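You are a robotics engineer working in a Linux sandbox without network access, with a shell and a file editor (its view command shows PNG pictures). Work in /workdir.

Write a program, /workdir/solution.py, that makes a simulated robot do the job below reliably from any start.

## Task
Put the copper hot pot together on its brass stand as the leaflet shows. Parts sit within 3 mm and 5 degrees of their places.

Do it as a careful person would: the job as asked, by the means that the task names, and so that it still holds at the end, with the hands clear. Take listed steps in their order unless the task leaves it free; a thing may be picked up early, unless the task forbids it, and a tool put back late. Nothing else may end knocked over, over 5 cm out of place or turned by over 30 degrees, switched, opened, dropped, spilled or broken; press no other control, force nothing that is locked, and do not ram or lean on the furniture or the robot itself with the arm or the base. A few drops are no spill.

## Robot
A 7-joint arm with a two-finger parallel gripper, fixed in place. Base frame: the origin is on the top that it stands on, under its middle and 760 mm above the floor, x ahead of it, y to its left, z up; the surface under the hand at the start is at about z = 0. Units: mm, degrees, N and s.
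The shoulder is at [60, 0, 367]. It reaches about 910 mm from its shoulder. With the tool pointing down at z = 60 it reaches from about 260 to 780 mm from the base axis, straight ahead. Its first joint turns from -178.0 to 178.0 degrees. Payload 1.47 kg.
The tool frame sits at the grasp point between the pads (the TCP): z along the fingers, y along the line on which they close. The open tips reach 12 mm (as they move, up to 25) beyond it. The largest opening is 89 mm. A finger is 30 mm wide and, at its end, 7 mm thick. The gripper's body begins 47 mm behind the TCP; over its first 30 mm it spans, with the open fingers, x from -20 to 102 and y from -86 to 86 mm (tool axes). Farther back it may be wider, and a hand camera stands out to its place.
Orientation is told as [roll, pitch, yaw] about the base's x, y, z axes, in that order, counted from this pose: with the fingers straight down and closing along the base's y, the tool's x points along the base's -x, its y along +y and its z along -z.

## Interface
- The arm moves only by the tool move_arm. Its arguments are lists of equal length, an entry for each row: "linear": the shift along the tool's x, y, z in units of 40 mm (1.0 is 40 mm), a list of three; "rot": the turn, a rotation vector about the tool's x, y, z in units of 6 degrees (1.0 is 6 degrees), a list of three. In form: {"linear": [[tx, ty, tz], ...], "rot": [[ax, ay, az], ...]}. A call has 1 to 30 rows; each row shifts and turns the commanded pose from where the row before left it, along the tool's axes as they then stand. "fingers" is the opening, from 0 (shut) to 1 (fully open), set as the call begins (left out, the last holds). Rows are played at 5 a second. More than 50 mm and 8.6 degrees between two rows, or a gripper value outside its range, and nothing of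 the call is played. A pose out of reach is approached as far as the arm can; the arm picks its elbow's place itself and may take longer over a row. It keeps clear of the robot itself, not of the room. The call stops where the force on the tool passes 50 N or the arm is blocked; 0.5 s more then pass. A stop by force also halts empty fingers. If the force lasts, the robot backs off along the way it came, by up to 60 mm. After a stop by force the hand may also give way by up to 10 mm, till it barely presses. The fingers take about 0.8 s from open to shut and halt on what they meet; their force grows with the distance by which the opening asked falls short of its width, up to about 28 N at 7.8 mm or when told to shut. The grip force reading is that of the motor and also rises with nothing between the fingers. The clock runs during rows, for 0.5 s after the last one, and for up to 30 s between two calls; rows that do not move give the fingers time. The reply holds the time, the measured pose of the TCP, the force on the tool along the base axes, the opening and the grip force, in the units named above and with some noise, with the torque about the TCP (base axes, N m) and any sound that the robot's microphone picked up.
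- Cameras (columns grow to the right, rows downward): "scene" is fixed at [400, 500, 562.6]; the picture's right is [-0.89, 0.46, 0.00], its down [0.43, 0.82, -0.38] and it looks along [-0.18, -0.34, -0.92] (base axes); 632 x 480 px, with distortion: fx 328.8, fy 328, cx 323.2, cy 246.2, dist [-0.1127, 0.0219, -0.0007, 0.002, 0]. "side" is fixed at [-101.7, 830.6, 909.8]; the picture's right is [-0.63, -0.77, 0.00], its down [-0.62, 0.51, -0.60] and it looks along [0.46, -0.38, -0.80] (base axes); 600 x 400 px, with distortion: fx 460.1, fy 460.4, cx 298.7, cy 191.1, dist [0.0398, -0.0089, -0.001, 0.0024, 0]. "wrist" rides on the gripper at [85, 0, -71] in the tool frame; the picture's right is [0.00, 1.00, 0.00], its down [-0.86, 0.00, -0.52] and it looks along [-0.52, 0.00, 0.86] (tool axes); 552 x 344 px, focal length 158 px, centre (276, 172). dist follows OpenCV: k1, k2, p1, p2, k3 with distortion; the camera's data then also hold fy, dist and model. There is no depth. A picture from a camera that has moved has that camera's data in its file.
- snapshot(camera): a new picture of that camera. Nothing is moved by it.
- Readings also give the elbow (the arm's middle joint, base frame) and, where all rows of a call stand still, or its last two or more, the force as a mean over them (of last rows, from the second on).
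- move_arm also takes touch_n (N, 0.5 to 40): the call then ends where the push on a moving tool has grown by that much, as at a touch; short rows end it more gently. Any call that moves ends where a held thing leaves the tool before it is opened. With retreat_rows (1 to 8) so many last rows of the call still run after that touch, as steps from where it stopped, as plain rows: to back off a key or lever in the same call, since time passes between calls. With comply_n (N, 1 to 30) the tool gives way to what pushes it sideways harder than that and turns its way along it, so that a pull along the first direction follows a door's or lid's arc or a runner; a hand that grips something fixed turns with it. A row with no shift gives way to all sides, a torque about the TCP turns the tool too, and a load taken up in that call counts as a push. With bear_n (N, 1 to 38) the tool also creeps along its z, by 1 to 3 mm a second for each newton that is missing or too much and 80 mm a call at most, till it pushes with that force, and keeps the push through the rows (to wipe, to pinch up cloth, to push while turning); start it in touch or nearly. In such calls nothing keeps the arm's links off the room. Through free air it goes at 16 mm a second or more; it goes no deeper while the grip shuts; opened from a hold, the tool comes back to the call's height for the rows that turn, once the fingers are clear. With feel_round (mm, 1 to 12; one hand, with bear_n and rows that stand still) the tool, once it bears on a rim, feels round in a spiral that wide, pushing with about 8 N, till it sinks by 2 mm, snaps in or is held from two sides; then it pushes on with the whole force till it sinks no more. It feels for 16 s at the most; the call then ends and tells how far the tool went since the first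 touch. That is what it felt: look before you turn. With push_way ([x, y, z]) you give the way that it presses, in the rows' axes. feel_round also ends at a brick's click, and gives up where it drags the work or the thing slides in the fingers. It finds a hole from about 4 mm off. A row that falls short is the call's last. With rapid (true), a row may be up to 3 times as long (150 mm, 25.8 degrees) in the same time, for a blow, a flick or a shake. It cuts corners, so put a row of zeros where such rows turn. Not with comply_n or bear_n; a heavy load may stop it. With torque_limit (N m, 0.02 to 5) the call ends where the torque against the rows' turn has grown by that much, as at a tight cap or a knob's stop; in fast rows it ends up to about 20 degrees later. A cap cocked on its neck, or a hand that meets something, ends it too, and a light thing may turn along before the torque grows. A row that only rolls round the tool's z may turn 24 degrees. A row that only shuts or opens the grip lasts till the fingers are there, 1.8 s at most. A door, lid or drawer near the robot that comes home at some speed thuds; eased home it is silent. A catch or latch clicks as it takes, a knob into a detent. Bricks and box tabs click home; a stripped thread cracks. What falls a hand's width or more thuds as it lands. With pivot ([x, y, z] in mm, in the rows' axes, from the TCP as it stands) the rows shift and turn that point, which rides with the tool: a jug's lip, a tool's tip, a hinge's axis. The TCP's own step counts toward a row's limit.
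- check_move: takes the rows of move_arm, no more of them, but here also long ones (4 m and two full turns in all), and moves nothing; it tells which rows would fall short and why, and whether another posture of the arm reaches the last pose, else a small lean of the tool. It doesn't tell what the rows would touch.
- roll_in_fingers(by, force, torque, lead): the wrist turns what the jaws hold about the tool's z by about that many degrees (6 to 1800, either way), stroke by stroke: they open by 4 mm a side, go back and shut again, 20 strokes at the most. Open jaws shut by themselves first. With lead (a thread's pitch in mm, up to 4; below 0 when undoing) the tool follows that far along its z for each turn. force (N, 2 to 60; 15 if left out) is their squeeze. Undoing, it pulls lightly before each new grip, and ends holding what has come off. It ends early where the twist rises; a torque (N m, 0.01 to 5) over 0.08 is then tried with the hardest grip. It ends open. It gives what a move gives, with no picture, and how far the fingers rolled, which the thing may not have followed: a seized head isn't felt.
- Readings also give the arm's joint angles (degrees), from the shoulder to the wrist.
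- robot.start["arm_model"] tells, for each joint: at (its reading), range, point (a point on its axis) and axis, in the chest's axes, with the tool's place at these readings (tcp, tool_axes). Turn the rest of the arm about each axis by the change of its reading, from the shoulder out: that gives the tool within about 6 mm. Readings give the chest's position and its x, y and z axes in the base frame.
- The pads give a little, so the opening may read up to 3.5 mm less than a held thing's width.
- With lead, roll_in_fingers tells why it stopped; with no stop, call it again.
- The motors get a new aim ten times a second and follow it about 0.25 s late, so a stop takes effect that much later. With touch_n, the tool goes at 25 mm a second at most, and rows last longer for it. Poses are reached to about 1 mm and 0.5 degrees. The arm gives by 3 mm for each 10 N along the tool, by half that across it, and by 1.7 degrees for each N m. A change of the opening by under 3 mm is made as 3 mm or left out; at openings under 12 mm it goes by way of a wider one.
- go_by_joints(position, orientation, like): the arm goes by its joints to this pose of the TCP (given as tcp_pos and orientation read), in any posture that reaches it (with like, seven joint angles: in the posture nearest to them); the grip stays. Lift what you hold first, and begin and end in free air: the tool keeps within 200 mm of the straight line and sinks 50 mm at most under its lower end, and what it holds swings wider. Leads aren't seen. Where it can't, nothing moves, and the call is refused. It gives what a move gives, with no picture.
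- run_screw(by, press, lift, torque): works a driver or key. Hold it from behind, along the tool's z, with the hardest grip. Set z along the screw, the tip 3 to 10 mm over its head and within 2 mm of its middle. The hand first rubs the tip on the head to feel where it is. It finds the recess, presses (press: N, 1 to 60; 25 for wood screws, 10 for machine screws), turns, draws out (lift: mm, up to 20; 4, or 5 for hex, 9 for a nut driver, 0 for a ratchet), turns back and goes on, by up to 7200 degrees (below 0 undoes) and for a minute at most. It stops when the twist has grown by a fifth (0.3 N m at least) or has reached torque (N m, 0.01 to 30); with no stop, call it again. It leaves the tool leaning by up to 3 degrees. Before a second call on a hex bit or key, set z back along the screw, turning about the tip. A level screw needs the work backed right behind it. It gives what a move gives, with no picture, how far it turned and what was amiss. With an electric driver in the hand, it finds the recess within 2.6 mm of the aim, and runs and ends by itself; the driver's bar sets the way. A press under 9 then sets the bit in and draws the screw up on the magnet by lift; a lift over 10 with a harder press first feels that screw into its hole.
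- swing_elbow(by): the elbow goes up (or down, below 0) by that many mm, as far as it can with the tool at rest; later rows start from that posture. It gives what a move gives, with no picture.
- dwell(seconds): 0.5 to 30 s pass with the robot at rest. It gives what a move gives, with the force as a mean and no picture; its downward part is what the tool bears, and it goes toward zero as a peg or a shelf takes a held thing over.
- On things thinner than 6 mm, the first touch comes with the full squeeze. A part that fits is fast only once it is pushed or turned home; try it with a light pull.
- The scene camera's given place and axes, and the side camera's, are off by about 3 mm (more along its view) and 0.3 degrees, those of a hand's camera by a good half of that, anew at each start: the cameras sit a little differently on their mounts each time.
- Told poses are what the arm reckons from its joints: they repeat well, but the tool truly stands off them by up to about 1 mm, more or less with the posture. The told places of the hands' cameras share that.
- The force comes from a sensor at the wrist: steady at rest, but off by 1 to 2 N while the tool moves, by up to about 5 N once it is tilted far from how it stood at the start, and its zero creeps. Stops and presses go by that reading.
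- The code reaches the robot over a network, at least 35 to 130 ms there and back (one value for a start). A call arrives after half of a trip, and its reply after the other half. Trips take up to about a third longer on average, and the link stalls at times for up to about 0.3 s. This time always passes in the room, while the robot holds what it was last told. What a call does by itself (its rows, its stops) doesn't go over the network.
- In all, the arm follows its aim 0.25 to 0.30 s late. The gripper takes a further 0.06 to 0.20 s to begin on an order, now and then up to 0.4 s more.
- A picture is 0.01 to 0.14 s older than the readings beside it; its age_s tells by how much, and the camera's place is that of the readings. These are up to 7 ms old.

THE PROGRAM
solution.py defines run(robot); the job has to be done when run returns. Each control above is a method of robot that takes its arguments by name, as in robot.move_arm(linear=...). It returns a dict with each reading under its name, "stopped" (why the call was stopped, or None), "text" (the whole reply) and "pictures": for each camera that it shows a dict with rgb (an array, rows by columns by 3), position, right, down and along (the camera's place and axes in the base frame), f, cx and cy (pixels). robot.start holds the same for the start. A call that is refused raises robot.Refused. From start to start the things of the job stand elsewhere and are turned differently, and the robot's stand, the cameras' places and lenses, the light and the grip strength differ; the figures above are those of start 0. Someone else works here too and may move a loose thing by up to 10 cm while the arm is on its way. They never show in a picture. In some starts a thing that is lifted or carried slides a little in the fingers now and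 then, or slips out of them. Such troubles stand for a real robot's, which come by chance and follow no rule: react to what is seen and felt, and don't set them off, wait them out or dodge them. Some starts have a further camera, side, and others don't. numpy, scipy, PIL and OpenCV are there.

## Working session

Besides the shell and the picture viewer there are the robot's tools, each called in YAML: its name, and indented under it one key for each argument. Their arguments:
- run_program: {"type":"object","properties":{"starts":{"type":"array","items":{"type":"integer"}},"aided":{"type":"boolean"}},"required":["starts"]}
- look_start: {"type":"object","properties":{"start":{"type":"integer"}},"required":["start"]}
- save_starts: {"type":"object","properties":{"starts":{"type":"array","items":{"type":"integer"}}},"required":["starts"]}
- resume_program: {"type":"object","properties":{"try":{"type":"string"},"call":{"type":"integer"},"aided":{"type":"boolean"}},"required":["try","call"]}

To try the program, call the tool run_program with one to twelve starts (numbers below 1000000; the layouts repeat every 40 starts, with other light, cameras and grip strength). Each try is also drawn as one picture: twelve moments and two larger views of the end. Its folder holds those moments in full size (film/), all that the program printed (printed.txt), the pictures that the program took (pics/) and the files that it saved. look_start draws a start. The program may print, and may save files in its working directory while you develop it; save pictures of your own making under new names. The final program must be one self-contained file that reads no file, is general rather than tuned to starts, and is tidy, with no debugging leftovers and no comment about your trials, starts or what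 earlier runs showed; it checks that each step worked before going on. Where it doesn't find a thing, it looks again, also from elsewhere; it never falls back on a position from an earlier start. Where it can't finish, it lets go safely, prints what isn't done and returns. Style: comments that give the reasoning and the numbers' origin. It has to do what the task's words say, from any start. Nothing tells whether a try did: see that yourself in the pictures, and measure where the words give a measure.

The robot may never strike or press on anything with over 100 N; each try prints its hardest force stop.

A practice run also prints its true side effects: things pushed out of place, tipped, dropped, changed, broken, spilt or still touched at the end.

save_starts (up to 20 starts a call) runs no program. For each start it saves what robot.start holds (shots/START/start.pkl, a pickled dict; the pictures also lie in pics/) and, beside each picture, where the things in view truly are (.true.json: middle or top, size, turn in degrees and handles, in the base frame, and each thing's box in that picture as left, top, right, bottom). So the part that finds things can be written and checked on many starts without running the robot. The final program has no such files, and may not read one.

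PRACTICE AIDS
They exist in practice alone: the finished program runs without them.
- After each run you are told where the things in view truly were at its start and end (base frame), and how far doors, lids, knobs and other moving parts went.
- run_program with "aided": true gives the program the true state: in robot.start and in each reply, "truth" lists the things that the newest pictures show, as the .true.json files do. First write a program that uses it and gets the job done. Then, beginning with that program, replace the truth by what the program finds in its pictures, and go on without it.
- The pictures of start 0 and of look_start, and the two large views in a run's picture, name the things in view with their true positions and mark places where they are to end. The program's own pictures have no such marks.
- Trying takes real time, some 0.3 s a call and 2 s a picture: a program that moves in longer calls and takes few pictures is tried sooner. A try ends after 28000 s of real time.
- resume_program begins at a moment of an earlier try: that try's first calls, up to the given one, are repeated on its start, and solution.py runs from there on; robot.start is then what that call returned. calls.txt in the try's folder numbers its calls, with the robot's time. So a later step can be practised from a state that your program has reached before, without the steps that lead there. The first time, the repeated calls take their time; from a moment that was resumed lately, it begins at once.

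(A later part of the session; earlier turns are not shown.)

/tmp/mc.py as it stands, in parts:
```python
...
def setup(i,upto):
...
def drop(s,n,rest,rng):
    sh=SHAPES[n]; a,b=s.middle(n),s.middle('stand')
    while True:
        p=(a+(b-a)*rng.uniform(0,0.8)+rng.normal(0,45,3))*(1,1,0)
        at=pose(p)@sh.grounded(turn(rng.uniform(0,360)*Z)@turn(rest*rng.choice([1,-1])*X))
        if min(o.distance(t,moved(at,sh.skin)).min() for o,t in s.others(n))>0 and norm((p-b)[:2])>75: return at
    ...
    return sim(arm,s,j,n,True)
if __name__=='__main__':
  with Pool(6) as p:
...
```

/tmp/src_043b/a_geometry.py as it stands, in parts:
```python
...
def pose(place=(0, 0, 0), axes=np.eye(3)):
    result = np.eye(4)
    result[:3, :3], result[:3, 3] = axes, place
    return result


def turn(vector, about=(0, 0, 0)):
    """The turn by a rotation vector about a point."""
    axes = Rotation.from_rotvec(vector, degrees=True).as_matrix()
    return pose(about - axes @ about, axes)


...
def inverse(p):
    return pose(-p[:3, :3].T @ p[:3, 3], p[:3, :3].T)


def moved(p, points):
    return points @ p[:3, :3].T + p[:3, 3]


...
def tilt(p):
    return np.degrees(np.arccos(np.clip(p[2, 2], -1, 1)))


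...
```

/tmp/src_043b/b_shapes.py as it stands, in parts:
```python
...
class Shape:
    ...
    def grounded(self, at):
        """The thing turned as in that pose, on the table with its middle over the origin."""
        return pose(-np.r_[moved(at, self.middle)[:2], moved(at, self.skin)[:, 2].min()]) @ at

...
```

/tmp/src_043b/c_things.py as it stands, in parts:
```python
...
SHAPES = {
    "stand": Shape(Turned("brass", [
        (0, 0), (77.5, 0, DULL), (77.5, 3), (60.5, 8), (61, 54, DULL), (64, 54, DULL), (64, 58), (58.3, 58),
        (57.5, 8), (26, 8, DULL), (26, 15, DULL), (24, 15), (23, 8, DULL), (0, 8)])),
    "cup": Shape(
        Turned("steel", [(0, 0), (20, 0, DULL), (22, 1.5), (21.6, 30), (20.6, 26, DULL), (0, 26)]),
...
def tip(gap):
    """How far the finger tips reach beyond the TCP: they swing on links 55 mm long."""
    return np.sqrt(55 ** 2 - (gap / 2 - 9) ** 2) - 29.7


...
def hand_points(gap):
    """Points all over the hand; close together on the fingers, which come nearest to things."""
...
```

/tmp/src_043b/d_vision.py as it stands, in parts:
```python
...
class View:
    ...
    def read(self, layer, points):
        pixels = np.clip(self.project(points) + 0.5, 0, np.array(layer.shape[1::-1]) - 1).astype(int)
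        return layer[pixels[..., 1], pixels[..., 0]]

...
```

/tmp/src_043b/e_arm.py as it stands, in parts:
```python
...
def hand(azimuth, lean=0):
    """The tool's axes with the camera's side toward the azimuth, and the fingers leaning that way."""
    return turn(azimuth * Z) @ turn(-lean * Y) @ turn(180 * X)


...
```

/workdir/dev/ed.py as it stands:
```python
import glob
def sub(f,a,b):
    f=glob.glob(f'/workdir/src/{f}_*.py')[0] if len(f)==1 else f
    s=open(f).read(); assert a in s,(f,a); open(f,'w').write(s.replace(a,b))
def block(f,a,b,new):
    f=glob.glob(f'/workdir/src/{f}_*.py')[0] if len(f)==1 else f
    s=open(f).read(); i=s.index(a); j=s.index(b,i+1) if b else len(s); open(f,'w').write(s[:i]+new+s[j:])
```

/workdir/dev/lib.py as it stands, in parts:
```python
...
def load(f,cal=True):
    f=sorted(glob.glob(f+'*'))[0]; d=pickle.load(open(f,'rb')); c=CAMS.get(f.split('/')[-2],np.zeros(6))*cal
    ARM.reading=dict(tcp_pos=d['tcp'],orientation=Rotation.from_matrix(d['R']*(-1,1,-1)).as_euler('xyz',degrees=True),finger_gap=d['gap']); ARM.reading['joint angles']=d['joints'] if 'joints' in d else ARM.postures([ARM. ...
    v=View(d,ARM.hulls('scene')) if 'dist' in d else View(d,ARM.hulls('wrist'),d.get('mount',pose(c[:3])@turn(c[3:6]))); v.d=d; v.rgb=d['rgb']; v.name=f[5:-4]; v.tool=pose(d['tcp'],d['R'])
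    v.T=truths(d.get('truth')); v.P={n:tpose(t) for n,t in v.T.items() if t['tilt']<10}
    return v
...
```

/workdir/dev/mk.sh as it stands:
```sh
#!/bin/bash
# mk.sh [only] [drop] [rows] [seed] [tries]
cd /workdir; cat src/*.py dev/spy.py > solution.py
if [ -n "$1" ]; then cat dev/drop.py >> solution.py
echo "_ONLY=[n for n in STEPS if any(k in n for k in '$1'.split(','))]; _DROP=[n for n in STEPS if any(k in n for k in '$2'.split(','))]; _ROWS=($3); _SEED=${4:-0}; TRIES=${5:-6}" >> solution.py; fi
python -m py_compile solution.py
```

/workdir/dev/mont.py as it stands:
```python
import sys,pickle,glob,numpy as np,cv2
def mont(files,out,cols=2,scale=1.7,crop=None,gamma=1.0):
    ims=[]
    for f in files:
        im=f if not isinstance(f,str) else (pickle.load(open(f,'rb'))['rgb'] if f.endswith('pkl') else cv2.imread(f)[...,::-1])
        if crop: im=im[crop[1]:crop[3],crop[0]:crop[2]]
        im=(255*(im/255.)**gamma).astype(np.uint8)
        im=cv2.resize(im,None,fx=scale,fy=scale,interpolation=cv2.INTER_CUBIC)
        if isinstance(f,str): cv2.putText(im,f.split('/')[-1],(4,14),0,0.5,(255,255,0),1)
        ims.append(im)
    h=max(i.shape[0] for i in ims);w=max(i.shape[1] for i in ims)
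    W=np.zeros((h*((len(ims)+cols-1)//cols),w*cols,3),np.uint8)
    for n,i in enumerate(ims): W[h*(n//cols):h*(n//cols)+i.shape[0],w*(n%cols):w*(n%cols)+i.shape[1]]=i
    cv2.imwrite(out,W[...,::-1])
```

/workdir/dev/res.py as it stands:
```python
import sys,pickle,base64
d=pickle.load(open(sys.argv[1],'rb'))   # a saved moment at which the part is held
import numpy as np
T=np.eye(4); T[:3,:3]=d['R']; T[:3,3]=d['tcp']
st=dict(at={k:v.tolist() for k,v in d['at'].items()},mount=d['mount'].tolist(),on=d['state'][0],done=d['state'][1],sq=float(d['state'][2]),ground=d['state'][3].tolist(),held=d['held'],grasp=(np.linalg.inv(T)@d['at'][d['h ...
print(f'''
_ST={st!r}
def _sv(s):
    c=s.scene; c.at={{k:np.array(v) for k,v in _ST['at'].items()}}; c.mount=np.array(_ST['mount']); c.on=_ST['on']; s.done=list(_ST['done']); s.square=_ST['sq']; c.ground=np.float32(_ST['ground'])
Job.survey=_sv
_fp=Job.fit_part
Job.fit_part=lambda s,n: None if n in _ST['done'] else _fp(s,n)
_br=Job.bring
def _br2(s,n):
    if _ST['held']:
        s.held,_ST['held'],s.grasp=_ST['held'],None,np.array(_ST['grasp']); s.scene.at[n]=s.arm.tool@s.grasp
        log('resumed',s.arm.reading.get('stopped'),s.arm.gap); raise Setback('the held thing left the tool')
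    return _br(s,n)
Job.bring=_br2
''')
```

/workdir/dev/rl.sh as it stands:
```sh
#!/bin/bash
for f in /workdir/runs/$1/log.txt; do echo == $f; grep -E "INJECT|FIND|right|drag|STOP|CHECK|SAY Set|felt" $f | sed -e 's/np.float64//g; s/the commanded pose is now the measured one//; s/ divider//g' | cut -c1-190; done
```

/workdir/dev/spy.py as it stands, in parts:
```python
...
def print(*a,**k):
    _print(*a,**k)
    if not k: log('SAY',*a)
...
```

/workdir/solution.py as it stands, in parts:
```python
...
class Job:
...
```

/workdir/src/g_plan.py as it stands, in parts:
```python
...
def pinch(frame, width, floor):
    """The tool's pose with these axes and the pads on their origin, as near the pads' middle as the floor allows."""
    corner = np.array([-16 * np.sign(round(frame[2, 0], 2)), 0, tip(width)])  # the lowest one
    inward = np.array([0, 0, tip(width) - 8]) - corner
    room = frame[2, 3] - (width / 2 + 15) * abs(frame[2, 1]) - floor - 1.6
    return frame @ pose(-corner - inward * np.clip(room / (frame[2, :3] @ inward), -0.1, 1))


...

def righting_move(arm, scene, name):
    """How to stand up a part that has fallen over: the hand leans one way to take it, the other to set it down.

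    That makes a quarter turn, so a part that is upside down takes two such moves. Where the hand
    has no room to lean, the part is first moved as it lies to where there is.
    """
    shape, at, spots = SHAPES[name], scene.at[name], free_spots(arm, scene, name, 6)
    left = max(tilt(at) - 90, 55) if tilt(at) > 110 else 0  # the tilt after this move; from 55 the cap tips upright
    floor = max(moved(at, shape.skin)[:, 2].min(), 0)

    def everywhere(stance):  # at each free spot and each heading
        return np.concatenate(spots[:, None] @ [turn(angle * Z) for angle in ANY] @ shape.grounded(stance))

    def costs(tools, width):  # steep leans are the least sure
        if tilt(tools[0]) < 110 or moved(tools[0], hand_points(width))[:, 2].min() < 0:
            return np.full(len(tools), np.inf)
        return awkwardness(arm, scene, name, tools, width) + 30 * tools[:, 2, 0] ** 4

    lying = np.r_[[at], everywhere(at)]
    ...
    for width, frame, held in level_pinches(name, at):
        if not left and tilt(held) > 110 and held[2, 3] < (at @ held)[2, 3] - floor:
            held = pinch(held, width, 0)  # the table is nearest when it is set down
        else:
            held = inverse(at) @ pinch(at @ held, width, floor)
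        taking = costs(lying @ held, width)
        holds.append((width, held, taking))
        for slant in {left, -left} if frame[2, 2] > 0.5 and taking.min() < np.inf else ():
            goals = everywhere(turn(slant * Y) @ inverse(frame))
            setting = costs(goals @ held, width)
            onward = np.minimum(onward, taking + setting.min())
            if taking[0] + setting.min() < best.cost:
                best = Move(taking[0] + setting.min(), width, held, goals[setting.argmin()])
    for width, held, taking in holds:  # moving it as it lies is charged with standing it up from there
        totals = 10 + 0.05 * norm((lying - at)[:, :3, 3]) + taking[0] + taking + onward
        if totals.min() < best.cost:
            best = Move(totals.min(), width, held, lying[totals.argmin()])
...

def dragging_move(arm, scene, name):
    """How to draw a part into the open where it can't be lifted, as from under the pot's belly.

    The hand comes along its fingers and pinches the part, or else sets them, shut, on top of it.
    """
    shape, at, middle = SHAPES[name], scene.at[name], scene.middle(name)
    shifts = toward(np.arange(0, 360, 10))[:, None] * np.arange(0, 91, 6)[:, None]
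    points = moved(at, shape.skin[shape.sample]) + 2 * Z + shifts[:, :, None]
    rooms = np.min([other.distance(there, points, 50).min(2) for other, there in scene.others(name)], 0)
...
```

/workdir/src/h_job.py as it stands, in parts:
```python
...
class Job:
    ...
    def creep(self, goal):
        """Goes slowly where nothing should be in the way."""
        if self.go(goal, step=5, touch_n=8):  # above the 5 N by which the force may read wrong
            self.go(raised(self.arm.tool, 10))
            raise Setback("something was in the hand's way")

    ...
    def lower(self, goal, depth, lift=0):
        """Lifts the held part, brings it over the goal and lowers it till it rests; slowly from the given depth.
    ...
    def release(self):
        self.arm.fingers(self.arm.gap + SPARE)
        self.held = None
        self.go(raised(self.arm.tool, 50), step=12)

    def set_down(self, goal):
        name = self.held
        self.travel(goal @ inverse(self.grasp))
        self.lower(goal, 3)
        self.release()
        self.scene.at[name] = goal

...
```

```bash
cd /workdir && grep -v "search\|  grasp" runs/046_start38/log.txt | sed 's/np.float64//g' | cut -c1-175 | sed -n '1p;10,44p'; grep "second div\|STOP" runs/046_start38/log.txt | grep -v "search\|refit" | sed 's/np.float64//g' | cut -c1-175 | head -22
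```

```text
[008 t56 c25] mount [ 0.   1.4 -1.9] [1.1 0.2 0.3] stand [344.6 503.6  -0.2] yaw 2.6 tilt 0.0
[015 t99 c46] CHECK cup True [-0.2  0.5  0.2] [ 0.  0. -0.] true-bel [ 1.4 -0.6 -0.5] tilt 0 yaw 21 9.8
[015 t99 c46] move ring 21.3 51.2 ('lean 15', [9.0, 13.0], '[344.5 504.1  30. ] yaw 9.8 tilt 0.0')
[017 t112 c51] refit ring True [0.72, 0.71] [-1.2  1.4 -0.1] [0. 0. 0.]
[019 t121 c57] take ring True q 0.6 gap 51.2 [-0.3, 0.1, 0.0]
[019 t121 c58] STOP stopped in row 6: the held thing left the tool; the commanded pose is now the measured one [448.1, 555.5, 64.3] [-0.9, 0.2, 0.1]
[019 t121 c60] INJECT ring 8 15 [397.9, 531.4, 68.7]
[019 t125 c60] SAY Setback with the ring: the held thing left the tool.
[024 t154 c74] SAY The stand has moved by 23 mm.
[024 t154 c74] FIND ring [483.5 572.4   0. ] yaw 1.5 tilt 0.0 true-bel [ 1.6 -0.2 -0. ] tilt 0 yaw -96 cpu 12
[026 t177 c79] refit stand True [0.87] [0.1 0.  0.1] [0. 0. 0.]
[026 t177 c79] move ring 18.7 51.2 ('lean 15', [11.0, 18.0], '[323.8 494.1  30.1] yaw 9.8 tilt 0.0')
[028 t191 c85] refit ring True [0.7, 0.7] [-0.   0.2 -0. ] [ 0.  0. -0.]
[030 t200 c91] take ring True q 0.64 gap 50.8 [-0.3, 0.3, 2.5]
[031 t204 c93] refit ring True [0.67, 0.67, 0.72, 0.72, 0.72, 0.45, 0.53] [0. 0. 0.] [0. 0. 0.]
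[031 t204 c93] HOVER ring true-bel [1.5 0.2 0.8] tilt 0 yaw -88
[031 t209 c95] lower ring 0.0 [-0.6, -0.1, 0.4] True gap 50.8 off [-0.4 -0.8]
[033 t222 c102] refit stand True [0.86] [ 0.  -0.  -0.1] [ 0.  0. -0.]
[033 t222 c102] refit ring True [0.74, 0.74] [-0.5  0.8  0.3] [0. 0. 0.]
[033 t222 c102] CHECK ring True [-0.6  0.8  0.4] [0. 0. 0.] true-bel [ 1.6 -0.8  0.4] tilt 0 yaw -89 9.8
[033 t222 c102] move pot 1.9 45.6 ('lean 0', [26.0, -23.0], '[324.  493.6  49.8] yaw -5.2 tilt 0.0')
[035 t234 c107] refit pot True [0.82, 0.82] [-0.5  1.7 -0.4] [0.  0.  0.5]
[037 t248 c113] take pot True q 0.73 gap 46.0 [-0.6, -1.4, 0.7]
[038 t253 c115] refit pot True [0.48, 0.78, 0.76, 0.3, 0.6, 0.76, 0.12] [-0.5 -0.1 -7. ] [-0.  -0.  -0.3]
[038 t253 c115] SAY The pot has slid by 7 mm in the fingers.
[038 t253 c115] HOVER pot true-bel [ 1.   1.4 -0.8] tilt 0 yaw -5
[038 t258 c117] lower pot 4.4 [-0.2, -1.4, -3.9] True gap 45.1 off [0.2 0. ]
[040 t272 c124] refit stand False [0.0] [0. 0. 0.] [0. 0. 0.]
[040 t272 c124] refit pot True [0.8, 0.8] [-0.5 -0.6 -0.1] [ 0.   0.  -0.4]
[040 t272 c124] CHECK pot True [-0.5 -0.6 -0.1] [ 0.   0.  -0.4] true-bel [ 1.4 -0.6 -0.3] tilt 0 yaw -5 -5.6
[040 t272 c124] move first divider 11.3 3 ('lean 0', [89.0, 63.0], '[373.2 488.1  61.7] yaw -5.6 tilt 0.0')
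[042 t287 c129] refit rack True [0.81] [-1.2  0.9  0.1] [ 0.  0. -0.]
[042 t287 c129] refit first divider True [0.56, 0.55, 0.3, 0.34, 0.16, 0.35, 0.33, 0.44] [-0.1  0.1 -0.2] [ 0.  0. -0.]
[044 t296 c135] take first divider True q 0.7 gap 2.7 [0.0, 0.3, -0.2]
[044 t296 c138] INJECT first divider 9 19 [354.3, 569.6, 184.5]
[044 t301 c138] SAY Setback with the first divider: the held thing left the tool.
[019 t121 c58] STOP stopped in row 6: the held thing left the tool; the commanded pose is now the measured one [448.1, 555.5, 64.3] [-0.9, 0.2, 0.1]
[114 t949 c348] move second divider 9.5 3 ('lean 0', [-91.0, 63.0], '[373.2 488.1  61.7] yaw -5.7 tilt 0.0')
[118 t971 c361] take second divider True q 0.61 gap 2.7 [0.1, 0.1, 0.5]
[118 t971 c364] INJECT second divider 6 30 [263.3, 601.6, 175.6]
[118 t975 c364] SAY Setback with the second divider: the held thing left the tool.
[122 t999 c377] move second divider 3.3 3 ('lean 0', [-91.0, -91.0], '[231.4 633.6   6.3] yaw 165.6 tilt 0.0')
[122 t1010 c383] move second divider 7.2 3 ('lean 0', [-91.0, -91.0], '[243.4 680.1   6.3] yaw 165.6 tilt 0.0')
[122 t1020 c389] FIND second divider [233.3 591.8   1.4] yaw 161.0 tilt 90.0 true-bel [-1.2  0.9 -0.6] tilt 90 yaw 161 cpu 50
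[124 t1058 c393] right second divider inf False
[124 t1058 c393] drag second divider 31.9 ((15.0), array([-36.4, -21. ,   0. ]))
[128 t1124 c412] FIND second divider [199.5 573.2   1.9] yaw 162.1 tilt 90.0 true-bel [ 1.7  0.7 -0.1] tilt 90 yaw 163 cpu 1
[128 t1124 c412] right second divider 87.8 ((15.0), (15.0), [[-25.0, 37.0, -62.0], [51.0, 16.0, 77.0]], '[374.9 345.6   1.5] yaw -77.9 tilt 90.0')
[133 t1180 c432] take second divider True q 0.84 gap 40.7 [0.0, -0.3, 2.4]
[133 t1185 c434] STOP stopped in row 6: the held thing left the tool; the commanded pose is now the measured one [301.0, 399.7, 167.1] [-0.2, 0.2, 0.5]
[133 t1187 c434] SAY Setback with the second divider: the held thing left the tool.
[141 t1266 c454] FIND second divider [322.6 461.2 101.5] yaw -41.2 tilt 160.6 true-bel [-0.3  0.8  0.2] tilt 159 yaw -41 cpu 99
[143 t1304 c458] right second divider inf False
[143 t1304 c458] drag second divider inf False
[143 t1304 c458] SAY Setback with the second divider: the hand can't get at the second divider.
[147 t1349 c470] FIND second divider [322.3 461.3 101.4] yaw -40.9 tilt 160.6 true-bel [1.1 0.4 0.1] tilt 159 yaw -41 cpu 1
[149 t1360 c474] right second divider inf False
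[149 t1360 c474] drag second divider inf False
```

```bash
cd /workdir && grep -n '"ring"' -A2 src/c_things.py | head -8; for f in runs/*/log.txt; do grep -h "FIND ring" $f | sed -E 's/.*\] tilt ([0-9]+) yaw.*/\1/' | tr '\n' ' ' | sed "s|^.|$f &|; s|.$|\n|"; done | grep -v " 0$" ; echo; for f in runs/*/log.txt; do grep -h "FIND ring" $f | sed -E 's/.*\] tilt ([0-9]+) yaw.*/\1/' | tr '\n' ' ' | sed "s|^.|$f &|; s|.$|\n|"; done | grep " [1-9][0-9]* .*0$"; python - <<'E'
import pickle,glob,numpy as np
last={};prev={}
for f in sorted(glob.glob('runs/046_start3/v_*.pkl')):
    d=pickle.load(open(f,'rb'))
    for t in d['truth'] or []:
        n=t['name']
        if 'rack' in n or 'leaf' in n:
            c=np.array(t['centre'])
            if n in last and abs(c-last[n]).max()>1.5: print(n,last[n],c,prev[n],'->',f[16:],d['call'],d['tcp'].round())
            last[n]=c; prev[n]=(f[16:],d['call'],d['tcp'].round(),d['held'])
E
sed -n 8,84p src/e_arm.py
```

```text
22:    "ring": Shape(Turned("black", [
23-        (23, 0), (26, 0), (26, 10.6), (15, 11), (15, 20), (11.5, 20), (11.5, 8), (23, 8, DULL)])),
24-    "pot": Shape(
--
59:    "ring": Step("cup", 22 * Z, 8, ROUND, [Grip(51.2, 2.5, 2.5)]),
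60-    "pot": Step("stand", 50 * Z, 8, 180, [Grip(45.6, 58, 12), Grip(44.8, 70, 10)]),
61-    "first divider": Step("pot", (50, 0, 12), 110, 360, [Grip(3, 22, 7)]),
--
runs/026_start32/log.txt 91 90 83 93 89 93 93 93
runs/026_start36/log.txt 0 0 180 180 180 180 180 180
runs/029_start110/log.txt [023 t178 c83] FIND ring [ 590.5 -631.3    0.6] yaw 0.4 tilt 0.0  cpu 9 [030 t240 c109] FIND ring [ 559.2 -562.     0. ] yaw 1.3 tilt 0.0  cpu 8
runs/031_start214/log.txt [022 t160 c70] FIND ring [ 225.8 -454.2    0. ] yaw 1.2 tilt 0.0  cpu 13
runs/032_start237/log.txt [023 t194 c84] FIND ring [873.9  99.1   0.4] yaw 0.3 tilt 0.0  cpu 12
runs/032_start239/log.txt [023 t167 c74] FIND ring [ 406.8 -585.4    0. ] yaw 1.3 tilt 0.0  cpu 12 [033 t245 c103] FIND ring [ 401.1 -428.2    0. ] yaw 2.0 tilt 0.0  cpu 20
runs/046_start3/log.txt 180 180 180 180 180 180 180 180 180 180 180
runs/046_start31/log.txt 5

runs/026_start36/log.txt 0 0 180 180 180 180 180 180
runs/032_start239/log.txt [023 t167 c74] FIND ring [ 406.8 -585.4    0. ] yaw 1.3 tilt 0.0  cpu 12 [033 t245 c103] FIND ring [ 401.1 -428.2    0. ] yaw 2.0 tilt 0.0  cpu 20
runs/046_start3/log.txt 180 180 180 180 180 180 180 180 180 180 180
leaflet [ 372. -281.  133.] [ 367. -286.  133.] ('v_086_take.pkl', 322, array([468., -68.,  29.]), 'ring') -> v_087_look_round.pkl 332 [ 469. -100.  124.]
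divider rack [504. 212.   9.] [495. 219.   9.] ('v_310_take.pkl', 1078, array([571., 156., 143.]), None) -> v_311_look_round.pkl 1088 [559. 167. 123.]


class Stuck(Exception):
    """The job can't go on; the text says why."""


def hand(azimuth, lean=0):
    """The tool's axes with the camera's side toward the azimuth, and the fingers leaning that way."""
    return turn(azimuth * Z) @ turn(-lean * Y) @ turn(180 * X)


def between(a, b, step, turn_step):
    """Poses on the straight way from a (left out) to b."""
    change = np.r_[b[:3, 3] - a[:3, 3], turn_between(a, b)]
    count = int(max(norm(change[:3]) / step, norm(change[3:]) / turn_step)) + 1
    return [nudged(a, change * (i + 1) / count, a[:3, 3]) for i in range(count)]


class Arm:
    """Moves the tool through poses in the base frame, and knows what the joints allow."""

    def __init__(self, robot):
        self.robot, self.reading = robot, robot.start
        model, chest = robot.start["arm_model"], np.array(robot.start["chest position"])
        self.zero, self.axes, self.pivots = np.array(model["at"]), np.array(model["axis"]), model["point"] + chest
        self.end = pose(model["tcp"] + chest, np.transpose(model["tool_axes"]))
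        self.foot = self.pivots[0] * (1, 1, 0)
        self.limits = np.array(model["range"]) + (12, -12)  # a reserve, as the arm picks its own elbow
        self.limits[3] = 42, 175  # the elbow: short of stretched, where it whips round

    @property
    def tool(self):
        axes = Rotation.from_euler("xyz", self.reading["orientation"], degrees=True).as_matrix()
        return pose(self.reading["tcp_pos"], axes * (-1, 1, -1))

    @property
    def gap(self):
        return self.reading["finger_gap"]

    @property
    def holding(self):
        return self.gap > 1.5 and "left the tool" not in str(self.reading["stopped"])  # half a divider's thickness

    def azimuth(self, place):
        return heading(place - self.foot)

    def links(self, angles):
        """For rows of joint angles: the tool's poses, and each joint's point and axis."""
        frames, points, axes = np.tile(np.eye(4), (len(angles), 1, 1)), [], []
        for pivot, axis, change in zip(self.pivots, self.axes, (angles - self.zero).T):
            points.append(frames[:, :3, :3] @ pivot + frames[:, :3, 3])
            axes.append(frames[:, :3, :3] @ axis)
            turns = Rotation.from_rotvec(np.outer(change, axis), degrees=True).as_matrix()
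            frames[:, :3, :3] = frames[:, :3, :3] @ turns
            frames[:, :3, 3] = points[-1] - frames[:, :3, :3] @ pivot
        return frames @ self.end, np.stack(points, 1), np.stack(axes, 1)

    def postures(self, tools):
        """Joint angles with the elbow up for each tool pose, and whether they reach it."""
        tools = np.array(tools)
        first = heading((tools[:, :3, 3] - self.foot).T)
        angles = np.tile([0.0, 20, 0, 110, 0, 45, 0], (len(tools), 1))
        angles[:, 0], angles[:, 6] = first, wrapped(first - 90 - heading(tools[:, :3, 1].T))
        for _ in range(30):
            now, points, axes = self.links(angles)
            twist = Rotation.from_matrix(tools[:, :3, :3] @ now[:, :3, :3].transpose(0, 2, 1)).as_rotvec()
            error = np.c_[tools[:, :3, 3] - now[:, :3, 3], 200 * twist]  # a turn counts as at a hand's length
            effect = np.dstack([np.cross(axes, now[:, None, :3, 3] - points), 200 * axes])
            effect[:, 2] = 0  # the third joint would swing the elbow sideways
            damped = effect @ effect.transpose(0, 2, 1) + 20 * np.eye(7)
            step = np.linalg.solve(damped, effect @ error[..., None])[..., 0]
            angles += np.degrees(step / np.maximum(1, abs(step).max(1, keepdims=True) / 0.3))
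            if norm(error).max() < 0.5:
                break
        return angles, (norm(error) < 0.5) & ((angles > self.limits[:, 0]) & (angles < self.limits[:, 1])).all(1)

    def underside(self, angles):
```

```bash
cd /workdir; grep -v "search" runs/046_start3/log.txt | sed 's/np.float64//g' | cut -c1-175 | grep "^\[\(29[0-9]\|30[0-9]\|31[0-6]\)"; cat > /tmp/ring.py <<'E'
src=open('/tmp/mc.py').read().split("if __name__")[0]; exec(src)
code=open('src/g_plan.py').read(); code=code[code.index('def righting_move'):code.index('def dragging_move')]
def one(a):
    i,left,up=a
    exec(code.replace("max(tilt(at) - 90, 55)",str(left)).replace("goals = everywhere(",f"goals = pose({up}*Z) @ everywhere("),globals())
    arm,s,j=setup(i,'ring'); n='ring'; s.at[n]=drop(s,n,180,np.random.default_rng([i,0])); out=''
    for _ in range(3):
        m=righting_move(arm,s,n)
        if m.hold is None: return out+'x'
        out+=f"{m.cost:.0f}({180-tilt(s.at[n]@m.hold):.0f},{180-tilt(m.goal@m.hold):.0f})"
        s.at[n]=m.goal
        if tilt(m.goal)<100: return out
    return out+'?'
with Pool(2) as p:
    for left,up in (65,0),(65,12),(60,20):
        print(left,up,p.map(one,[(i,left,up) for i in (3,9,20,36)],1),flush=True)
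E
time python /tmp/ring.py
```

```text
[290 t3036 c1017] refit rack True [0.81] [ 0.   0.3 -0.5] [0. 0. 0.]
[290 t3036 c1017] refit second divider True [0.63, 0.64, 0.53, 0.64, 0.26, 0.41, 0.33, 0.49] [ 0.  -0.  -0.5] [0. 0. 0.]
[292 t3046 c1023] take second divider True q 0.55 gap 2.8 [0.0, -0.9, 0.0]
[292 t3046 c1023]   grasp [ 0.9 -0.5 47.1] true-bel [-0.   0.5 -0.3] tilt 0 yaw -29
[292 t3046 c1026] INJECT second divider 7 19 [574.0, 125.8, 186.1]
[292 t3050 c1026] SAY Setback with the second divider: the held thing left the tool.
[296 t3078 c1037] move second divider 2.7 3 ('lean 0', [52.0, 52.0], '[493.  190.7   6.7] yaw -28.5 tilt 0.0')
[304 t3198 c1061] FIND second divider [557.3 164.7   9.4] yaw -33.8 tilt 54.0 true-bel [-7.9 -0.4  0.4] tilt 0 yaw -36 cpu 91
[306 t3210 c1065] refit pot True [0.76] [0.1 0.2 0.1] [0. 0. 0.]
[306 t3210 c1065] right second divider 83.1 ((44.0), (44.0), [[-95.0, 38.0, 151.0], [62.0, 51.0, -131.0]], '[674.  -25.5  11.5] yaw 71.2 tilt 54.0')
[310 t3247 c1078] refit second divider True [0.44, 0.48] [10.1 -8.1 -1.6] [-0. -0.  4.]
[310 t3247 c1078] take second divider False q 0.48 gap 18.8 [-0.7, -1.3, -0.1]
[310 t3247 c1078] right second divider inf False
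[310 t3247 c1078] drag second divider 60.8 ((0.0), array([-23. ,  19.3,   0. ]))
[314 t3301 c1096] move second divider 0.5 3 ('lean 0', [56.0, 56.0], '[515.9 232.8   6.7] yaw -28.5 tilt 0.0')
[314 t3312 c1102] move second divider 2.7 3 ('lean 0', [52.0, 52.0], '[493.  190.7   6.7] yaw -28.5 tilt 0.0')
[314 t3321 c1108] FIND second divider [545.4 176.6   1.9] yaw -35.1 tilt 90.0 true-bel [-1.4  0.  -0.1] tilt 90 yaw -36 cpu 41
[314 t3321 c1108] right second divider 100.9 ((23.0), (23.0), [[-60.0, 22.0, -66.0], [-6.0, 71.0, -13.0]], '[631.4 -64.8   1.5] yaw -170.1 tilt 90.0')
65 0 ['x', 'x', 'x', 'x']
65 12 ['x', 'x', 'x', 'x']
Still running in the background as job /tmp/bash_jobs.1000/918afa2c0b94 (pid 14299).
```

```bash
cd /workdir && kill -- -$(cat /tmp/bash_jobs.1000/918afa2c0b94/pid); cat /tmp/bash_jobs.1000/918afa2c0b94/stdout | tail -1; sed -n 104,135p src/c_things.py; cat > /tmp/ring2.py <<'E'
exec(open('/workdir/dev/lib.py').read())
sh=SHAPES['ring']; w=51.2; own=(tip(w)-tip(w+16))*Z+hand_points(w+16); need=np.minimum(1.5+.15*(tip(w)-own[:,2]),7)
at=sh.grounded(turn(180*Y)); frame=pose(5*Z)
for lean in np.arange(105,256,7.5):
    held=frame@hand(0,lean); held=inverse(at)@pinch(at@held,w,0)
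    r=lambda p:(moved(p@held,own)[:,2]-need).min()
    out=[]
    for sl in 65,-65:
        g=sh.grounded(turn(sl*Y)); out+=[round(180-tilt(g@held)),round(r(g))]
    print(lean-180,'take',round(180-tilt(at@held)),round(r(at)),'set',out,inverse(held)[:3,3].round())
E
python /tmp/ring2.py
```

```text
65 12 ['x', 'x', 'x', 'x']
    """The hand as blocks, each spanned between two sections (x0, x1, y0, y1, z) in the tool's axes.

    The sizes are the stated ones, filled in from pictures of the hand.
    """
    y, z = gap / 2, tip(gap)
    finger = [
        [(-16, 16, y, y + 7, z), (-16, 16, y, y + 7, z - 9)],
        [(-16, 16, y, y + 13, z - 9), (-16, 16, y, y + 14, z - 41)],
        [(-15, 15, y + 3, y + 19, z - 41), (-15, 15, y + 3, y + 22, z - 50)],
        [(-15, 15, y + 3, y + 19, z - 50), (-15, 15, 12, 36, -76)],
        [(-9, 9, y + 8, y + 22, z - 45), (-9, 9, y + 20, 0.8 * y + 51, z - 69)],
        [(-9, 9, y + 20, 0.8 * y + 51, z - 69), (-9, 9, 30, 0.7 * y + 55, -90)]]
    body = [
        [(-20, 20, -40, 40, -47), (-33, 33, -52, 52, -80)],
        [(-55, 33, -52, 52, -80), (-55, 37, -52, 52, -150)],
        [(-40, 40, -50, 50, -150), (-40, 40, -50, 50, -210)],
        [(74, 112, -15, 15, -66), (74, 112, -15, 15, -108)],  # the camera
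        [(74, 112, -10, 10, -108), (30, 60, -10, 10, -135)]]  # its strut
    return finger + [[(a, b, -d, -c, e) for a, b, c, d, e in block] for block in finger], body


@functools.cache
def hand_points(gap):
    """Points all over the hand; close together on the fingers, which come nearest to things."""
    points = []
    for blocks, spacing in zip(hand_blocks(gap), (6, 14)):
        for first, last in np.array(blocks):
            for x0, x1, y0, y1, z in np.linspace(first, last, int(abs(last[4] - first[4]) / spacing) + 2):
                xs, ys = (np.linspace(a, b, int((b - a) / spacing) + 2) for a, b in ((x0, x1), (y0, y1)))
                points += [grid(xs, [y0, y1], [z]), grid([x0, x1], ys[1:-1], [z])]
    return np.concatenate(points)

-75.0 take 75 -76 set [40, 6, 170, -210] [-1.  0. 15.]
-67.5 take 68 -61 set [47, 5, 178, -207] [-1.  0. 15.]
-60.0 take 60 -46 set [55, 4, 175, -208] [-0.  0. 14.]
-52.5 take 52 -30 set [62, 3, 168, -208] [-0.  0. 14.]
-45.0 take 45 -13 set [70, -5, 160, -204] [-0.  0. 13.]
-37.5 take 38 0 set [77, -18, 152, -197] [-0.  0. 12.]
-30.0 take 30 0 set [85, -31, 145, -186] [-1.  0. 11.]
-22.5 take 22 0 set [92, -44, 138, -172] [-2.  0. 10.]
-15.0 take 15 2 set [100, -64, 130, -155] [-1.  0. 10.]
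-7.5 take 8 3 set [108, -87, 122, -141] [-1.  0. 10.]
0.0 take 0 5 set [115, -112, 115, -134] [-0.  0. 10.]
7.5 take 8 3 set [122, -135, 108, -125] [ 1.  0. 10.]
15.0 take 15 2 set [130, -155, 100, -113] [ 1.  0. 10.]
22.5 take 22 0 set [138, -172, 92, -99] [ 2.  0. 10.]
30.0 take 30 0 set [145, -186, 85, -88] [ 1.  0. 11.]
37.5 take 38 0 set [152, -197, 77, -77] [ 0.  0. 12.]
45.0 take 45 0 set [160, -204, 70, -63] [ 0.  0. 13.]
52.5 take 52 0 set [168, -208, 62, -48] [ 0.  0. 14.]
60.0 take 60 0 set [175, -208, 55, -31] [ 0.  0. 14.]
67.5 take 68 -3 set [177, -207, 48, -14] [ 1.  0. 15.]
75.0 take 75 -17 set [170, -210, 40, 4] [ 1.  0. 15.]
```

```bash
cd /workdir && cp -r src /tmp/src_046 && python - <<'E'
exec(open('dev/ed.py').read())
sub('g','''    floor = max(moved(at, shape.skin)[:, 2].min(), 0)

    def everywhere''','''    floor, height = max(moved(at, shape.skin)[:, 2].min(), 0), 0
    if name == "ring" and left:  # it topples back from over 71 degrees; to lean so far, the camera needs this height
        left, height = 64, 35

    def everywhere''')
sub('g','goals = everywhere(turn(slant * Y) @ inverse(frame))','goals = pose(height * Z) @ everywhere(turn(slant * Y) @ inverse(frame))')
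sub('h','''        self.lower(goal, 3)
        self.release()
''','''        if moved(goal, SHAPES[name].skin)[:, 2].min() > 10:  # the hand has no room to go down to the table
            self.creep(goal @ inverse(self.grasp))
        else:
            self.lower(goal, 3)
        self.release()
''')
E
cat > /tmp/ring.py <<'E'
src=open('/tmp/mc.py').read().split("if __name__")[0]; exec(src)
def one(i):
    arm,s,j=setup(i,'ring'); n='ring'; s.at[n]=drop(s,n,180,np.random.default_rng([i,0])); out=''
    for _ in range(3):
        m=righting_move(arm,s,n)
        if m.hold is None: return out+'x'
        out+=f"{m.cost:.0f}({180-tilt(s.at[n]@m.hold):.0f},{180-tilt(m.goal@m.hold):.0f})"
        s.at[n]=m.goal
        if tilt(m.goal)<100: return out
    return out+'?'
with Pool(2) as p: print(p.map(one,(3,9,20,36,38,14),1))
E
time python /tmp/ring.py
```

```text
['x', '101(0,0)80(60,56)', '71(60,56)', '70(60,56)', '92(8,8)70(60,56)', '81(60,56)']
real	8m5.836s
user	14m16.859s
sys	0m28.721s
```

```bash
cd /workdir && bash dev/mk.sh && python dev/res.py runs/046_start3/v_019*.pkl >> solution.py && cat >> solution.py <<'E'
_fp3=Job.fit_part
Job.fit_part=lambda s,n:_fp3(s,n) if n=='ring' else None
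TRIES=8
E
python -m py_compile solution.py; grep "ring" runs/026_start36/log.txt | grep -v "search\|refit" | cut -c1-150 | head -14
```

```text
[060 t590 c218] move ring 39.0 51.2 ('lean 45', [73.0, 0.0], '[605.1 -40.8  44.7] yaw 10.2 tilt 0.0')
[064 t615 c231] take ring True q 0.78 gap 48.8 [0.4, 0.5, 2.3]
[064 t615 c234] INJECT ring 4 20 [755.3, 87.4, 67.6]
[064 t619 c234] SAY Setback with the ring: the held thing left the tool.
[068 t647 c248] FIND ring [798.4  80.2   0. ] yaw 2.3 tilt 0.0 true-bel [ 0.8  1.4 -0. ] tilt 0 yaw 143 cpu 9
[068 t647 c248] move ring 11.5 51.2 ('lean 15', [-35.0, 1.0], '[605.1 -40.8  44.7] yaw -34.8 tilt 0.0')
[072 t676 c259] take ring True q 0.77 gap 50.4 [-0.6, 0.2, 2.1]
[073 t680 c261] HOVER ring true-bel [ 1.9  0.6 -0.2] tilt 1 yaw 105
[073 t686 c263] SAY Setback with the ring: the ring meets nothing to rest on.
[073 t693 c266] lower ring -0.9 [0.0, 0.4, 0.0] True gap 50.1 off [ 0.3 -0. ]
[078 t722 c280] FIND ring [500.4 -10.4  -0.2] yaw -30.0 tilt 0.0 true-bel [ 1.5 -0.8 -0.1] tilt 0 yaw 108 cpu 11
[078 t722 c280] move ring 6.2 51.2 ('lean 0', [-1.0, 1.0], '[605.1 -40.8  44.7] yaw -34.8 tilt 0.0')
[082 t754 c292] take ring True q 0.74 gap 50.4 [-0.8, -0.1, -0.2]
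[083 t757 c294] HOVER ring true-bel [1.1 0.8 0.8] tilt 0 yaw 103
```

resume_program:
  try: "046_start3"
  call: 61
  aided: true

```text
start 3: the program ran to its end; ended at 592 s after 144 calls; force stops 0; side effects: none; picture: runs/047_start3/film.png
truly, at the start (base frame, mm): steel fuel cup middle [674.0, 105.0, 15.0], turned -19.0 degrees; black flame ring middle [627.0, -57.0, 10.0], turned 65.0 degrees; copper chimney pot middle [692.0, -201.0, 56.0], turned 131.0 degrees; steel divider middle [515.0, 232.0, 27.0], turned -29.0 degrees; steel divider middle [492.0, 190.0, 27.0], turned 151.0 degrees; copper ring lid middle [260.0, 167.0, 19.0], turned -45.0 degrees; brass flue middle [404.0, 288.0, 33.0], turned 118.0 degrees; damper cap middle [617.0, 149.0, 15.0], turned -137.0 degrees; brass burner stand middle [530.0, 41.0, 29.0], turned 130.0 degrees; leaflet middle [372.0, -281.0, 133.0], turned 123.0 degrees; divider rack middle [504.0, 211.0, 9.0], turned 151.0 degrees
truly, at the end (base frame, mm): steel fuel cup middle [531.0, 41.0, 23.0], turned -23.0 degrees; black flame ring middle [531.0, 41.0, 40.0], turned -47.0 degrees; copper chimney pot middle [692.0, -201.0, 56.0], turned 131.0 degrees; steel divider middle [515.0, 232.0, 27.0], turned -29.0 degrees; steel divider middle [492.0, 190.0, 27.0], turned 151.0 degrees; copper ring lid middle [260.0, 167.0, 19.0], turned -45.0 degrees; brass flue middle [404.0, 288.0, 33.0], turned 118.0 degrees; damper cap middle [617.0, 149.0, 15.0], turned -137.0 degrees; brass burner stand middle [530.0, 41.0, 29.0], turned 130.0 degrees; divider rack middle [504.0, 211.0, 9.0], turned 151.0 degrees; leaflet middle [372.0, -281.0, 133.0], turned 123.0 degrees
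Setback with the ring: the held thing left the tool.
All parts are on, but the pot has shifted.
```

```bash
cd /workdir && grep -v "search\|refit" runs/047_start3/log.txt | sed 's/np.float64//g' | cut -c1-175
```

```text
[-01 t140 c0] resumed None 56.4
[-01 t140 c0] SAY Setback with the ring: the held thing left the tool.
[-01 t146 c3] lower ring -2.9 [-0.1, -0.7, 1.1] True gap 56.4 off [ 0.9 -0.2]
[003 t175 c16] FIND ring [622.1 -49.8  20. ] yaw 0.4 tilt 180.0 true-bel [-0.6  0.9 -0. ] tilt 180 yaw -104 cpu 11
[005 t197 c20] right ring 93.9 ((0.0), (0.0), [[-0.0, 31.0, 25.0], [-0.0, 13.0, -14.0]], '[ 469.9 -100.    20. ] yaw 30.4 tilt 180.0')
[010 t265 c38] take ring True q 0.69 gap 49.6 [-0.7, -0.5, 0.5]
[010 t265 c38]   grasp [ 0.4 -0.4  9.7] true-bel [-1.   0.8 -0.1] tilt 180 yaw -104
[010 t271 c41] lower ring -0.3 [-0.5, -0.2, 0.2] True gap 49.6 off [0.3 0.2]
[014 t299 c54] FIND ring [ 470.1 -100.4   19.8] yaw 30.4 tilt 180.0 true-bel [-0.1  1.3 -0.2] tilt 180 yaw -75 cpu 15
[014 t299 c54] right ring 76.1 ((60.0), (56.0), [[35.0, 85.0, -160.0], [23.0, 79.0, 12.0]], '[386.3  -1.4  57.6] yaw -141.7 tilt 64.0')
[019 t374 c76] take ring True q 0.69 gap 51.6 [-0.7, 1.5, -0.8]
[019 t374 c76]   grasp [-0.1  0.7 14.1] true-bel [ 0.3 -1.1  0.8] tilt 180 yaw -75
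[035 t544 c120] FIND ring [422.3 -23.3   0.3] yaw 2.6 tilt 0.1 true-bel [-1.1  0.7  0.3] tilt 0 yaw -55 cpu 97
[035 t544 c120] move ring 10.3 51.2 ('lean 0', [-5.0, -5.0], '[531.5  41.4  31.2] yaw 10.5 tilt 0.0')
[039 t566 c131] take ring True q 0.63 gap 51.6 [0.5, -0.3, 0.4]
[039 t566 c131]   grasp [ 0.7  0.2 25.1] true-bel [-1.2  0.6  0.1] tilt 0 yaw -55
[040 t569 c133] HOVER ring true-bel [-0.3  0.2 -0.4] tilt 0 yaw -48
[040 t575 c135] lower ring -1.1 [0.3, -0.8, 0.7] True gap 51.6 off [0.5 0.3]
[042 t588 c142] CHECK ring True [ 0.3 -0.5 -0.2] [ 0.  0. -0.] true-bel [-0.2  0.8  1.2] tilt 0 yaw -47 10.5
[042 t588 c142] SAY All parts are on, but the pot has shifted.
[042 t592 c144] cpu 256.009022399
```

```bash
cd /workdir && cat src/*.py > solution.py && python -m py_compile solution.py && wc -l solution.py && awk 'length>120{print FILENAME": "FNR}' solution.py; grep -n -i "truth\|open(\|pickle\|debug\|trial\b\|start [0-9]\|TODO" solution.py; python -m pyflakes solution.py 2>&1 | head; cp solution.py /tmp/final_048.py; cp -r src /tmp/src_048; md5sum solution.py; sed -n 1,32p solution.py; diff /tmp/final_040.py solution.py | grep -c '^>'
```

```text
1690 solution.py
1534:            trial = goal @ nudges.pop(0)
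1536:            lower = self.ease_in(trial, depth, lift)
1538:                goal, height, nudges = trial, lower, self.nudges(lower)
python3.13: No module named pyflakes
15dd4e72481b48b0d667f22239f1e566  solution.py
"""Puts the copper hot pot together on its brass stand.

The leaflet's order is: fuel cup, flame ring, pot, two dividers, lid, flue and damper cap.

There is no depth, so every thing has a model, whose outline is laid on the hand camera's pictures.
The arm first looks the whole table over, and measures the camera's mount on the stand. Then, for
each part, it picks a grip that has room at both ends of the move, looks at the part from two
sides, takes it, carries it low, looks how it sits in the fingers, lowers it by touch, and checks
from two sides that it is in its place. A part that has been moved or has fallen is sought, stood
up again if need be, and brought anew.
"""
import collections
import contextlib
import copy
import functools
import itertools

import cv2
import numpy as np
from scipy import ndimage
from scipy.spatial import KDTree
from scipy.spatial.transform import Rotation

# ---------------------------------------------------------------- geometry
# Lengths are in mm and angles in degrees. A pose is a 4 x 4 matrix.

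X, Y, Z = np.eye(3)


def pose(place=(0, 0, 0), axes=np.eye(3)):
    result = np.eye(4)
    result[:3, :3], result[:3, 3] = axes, place
83
```

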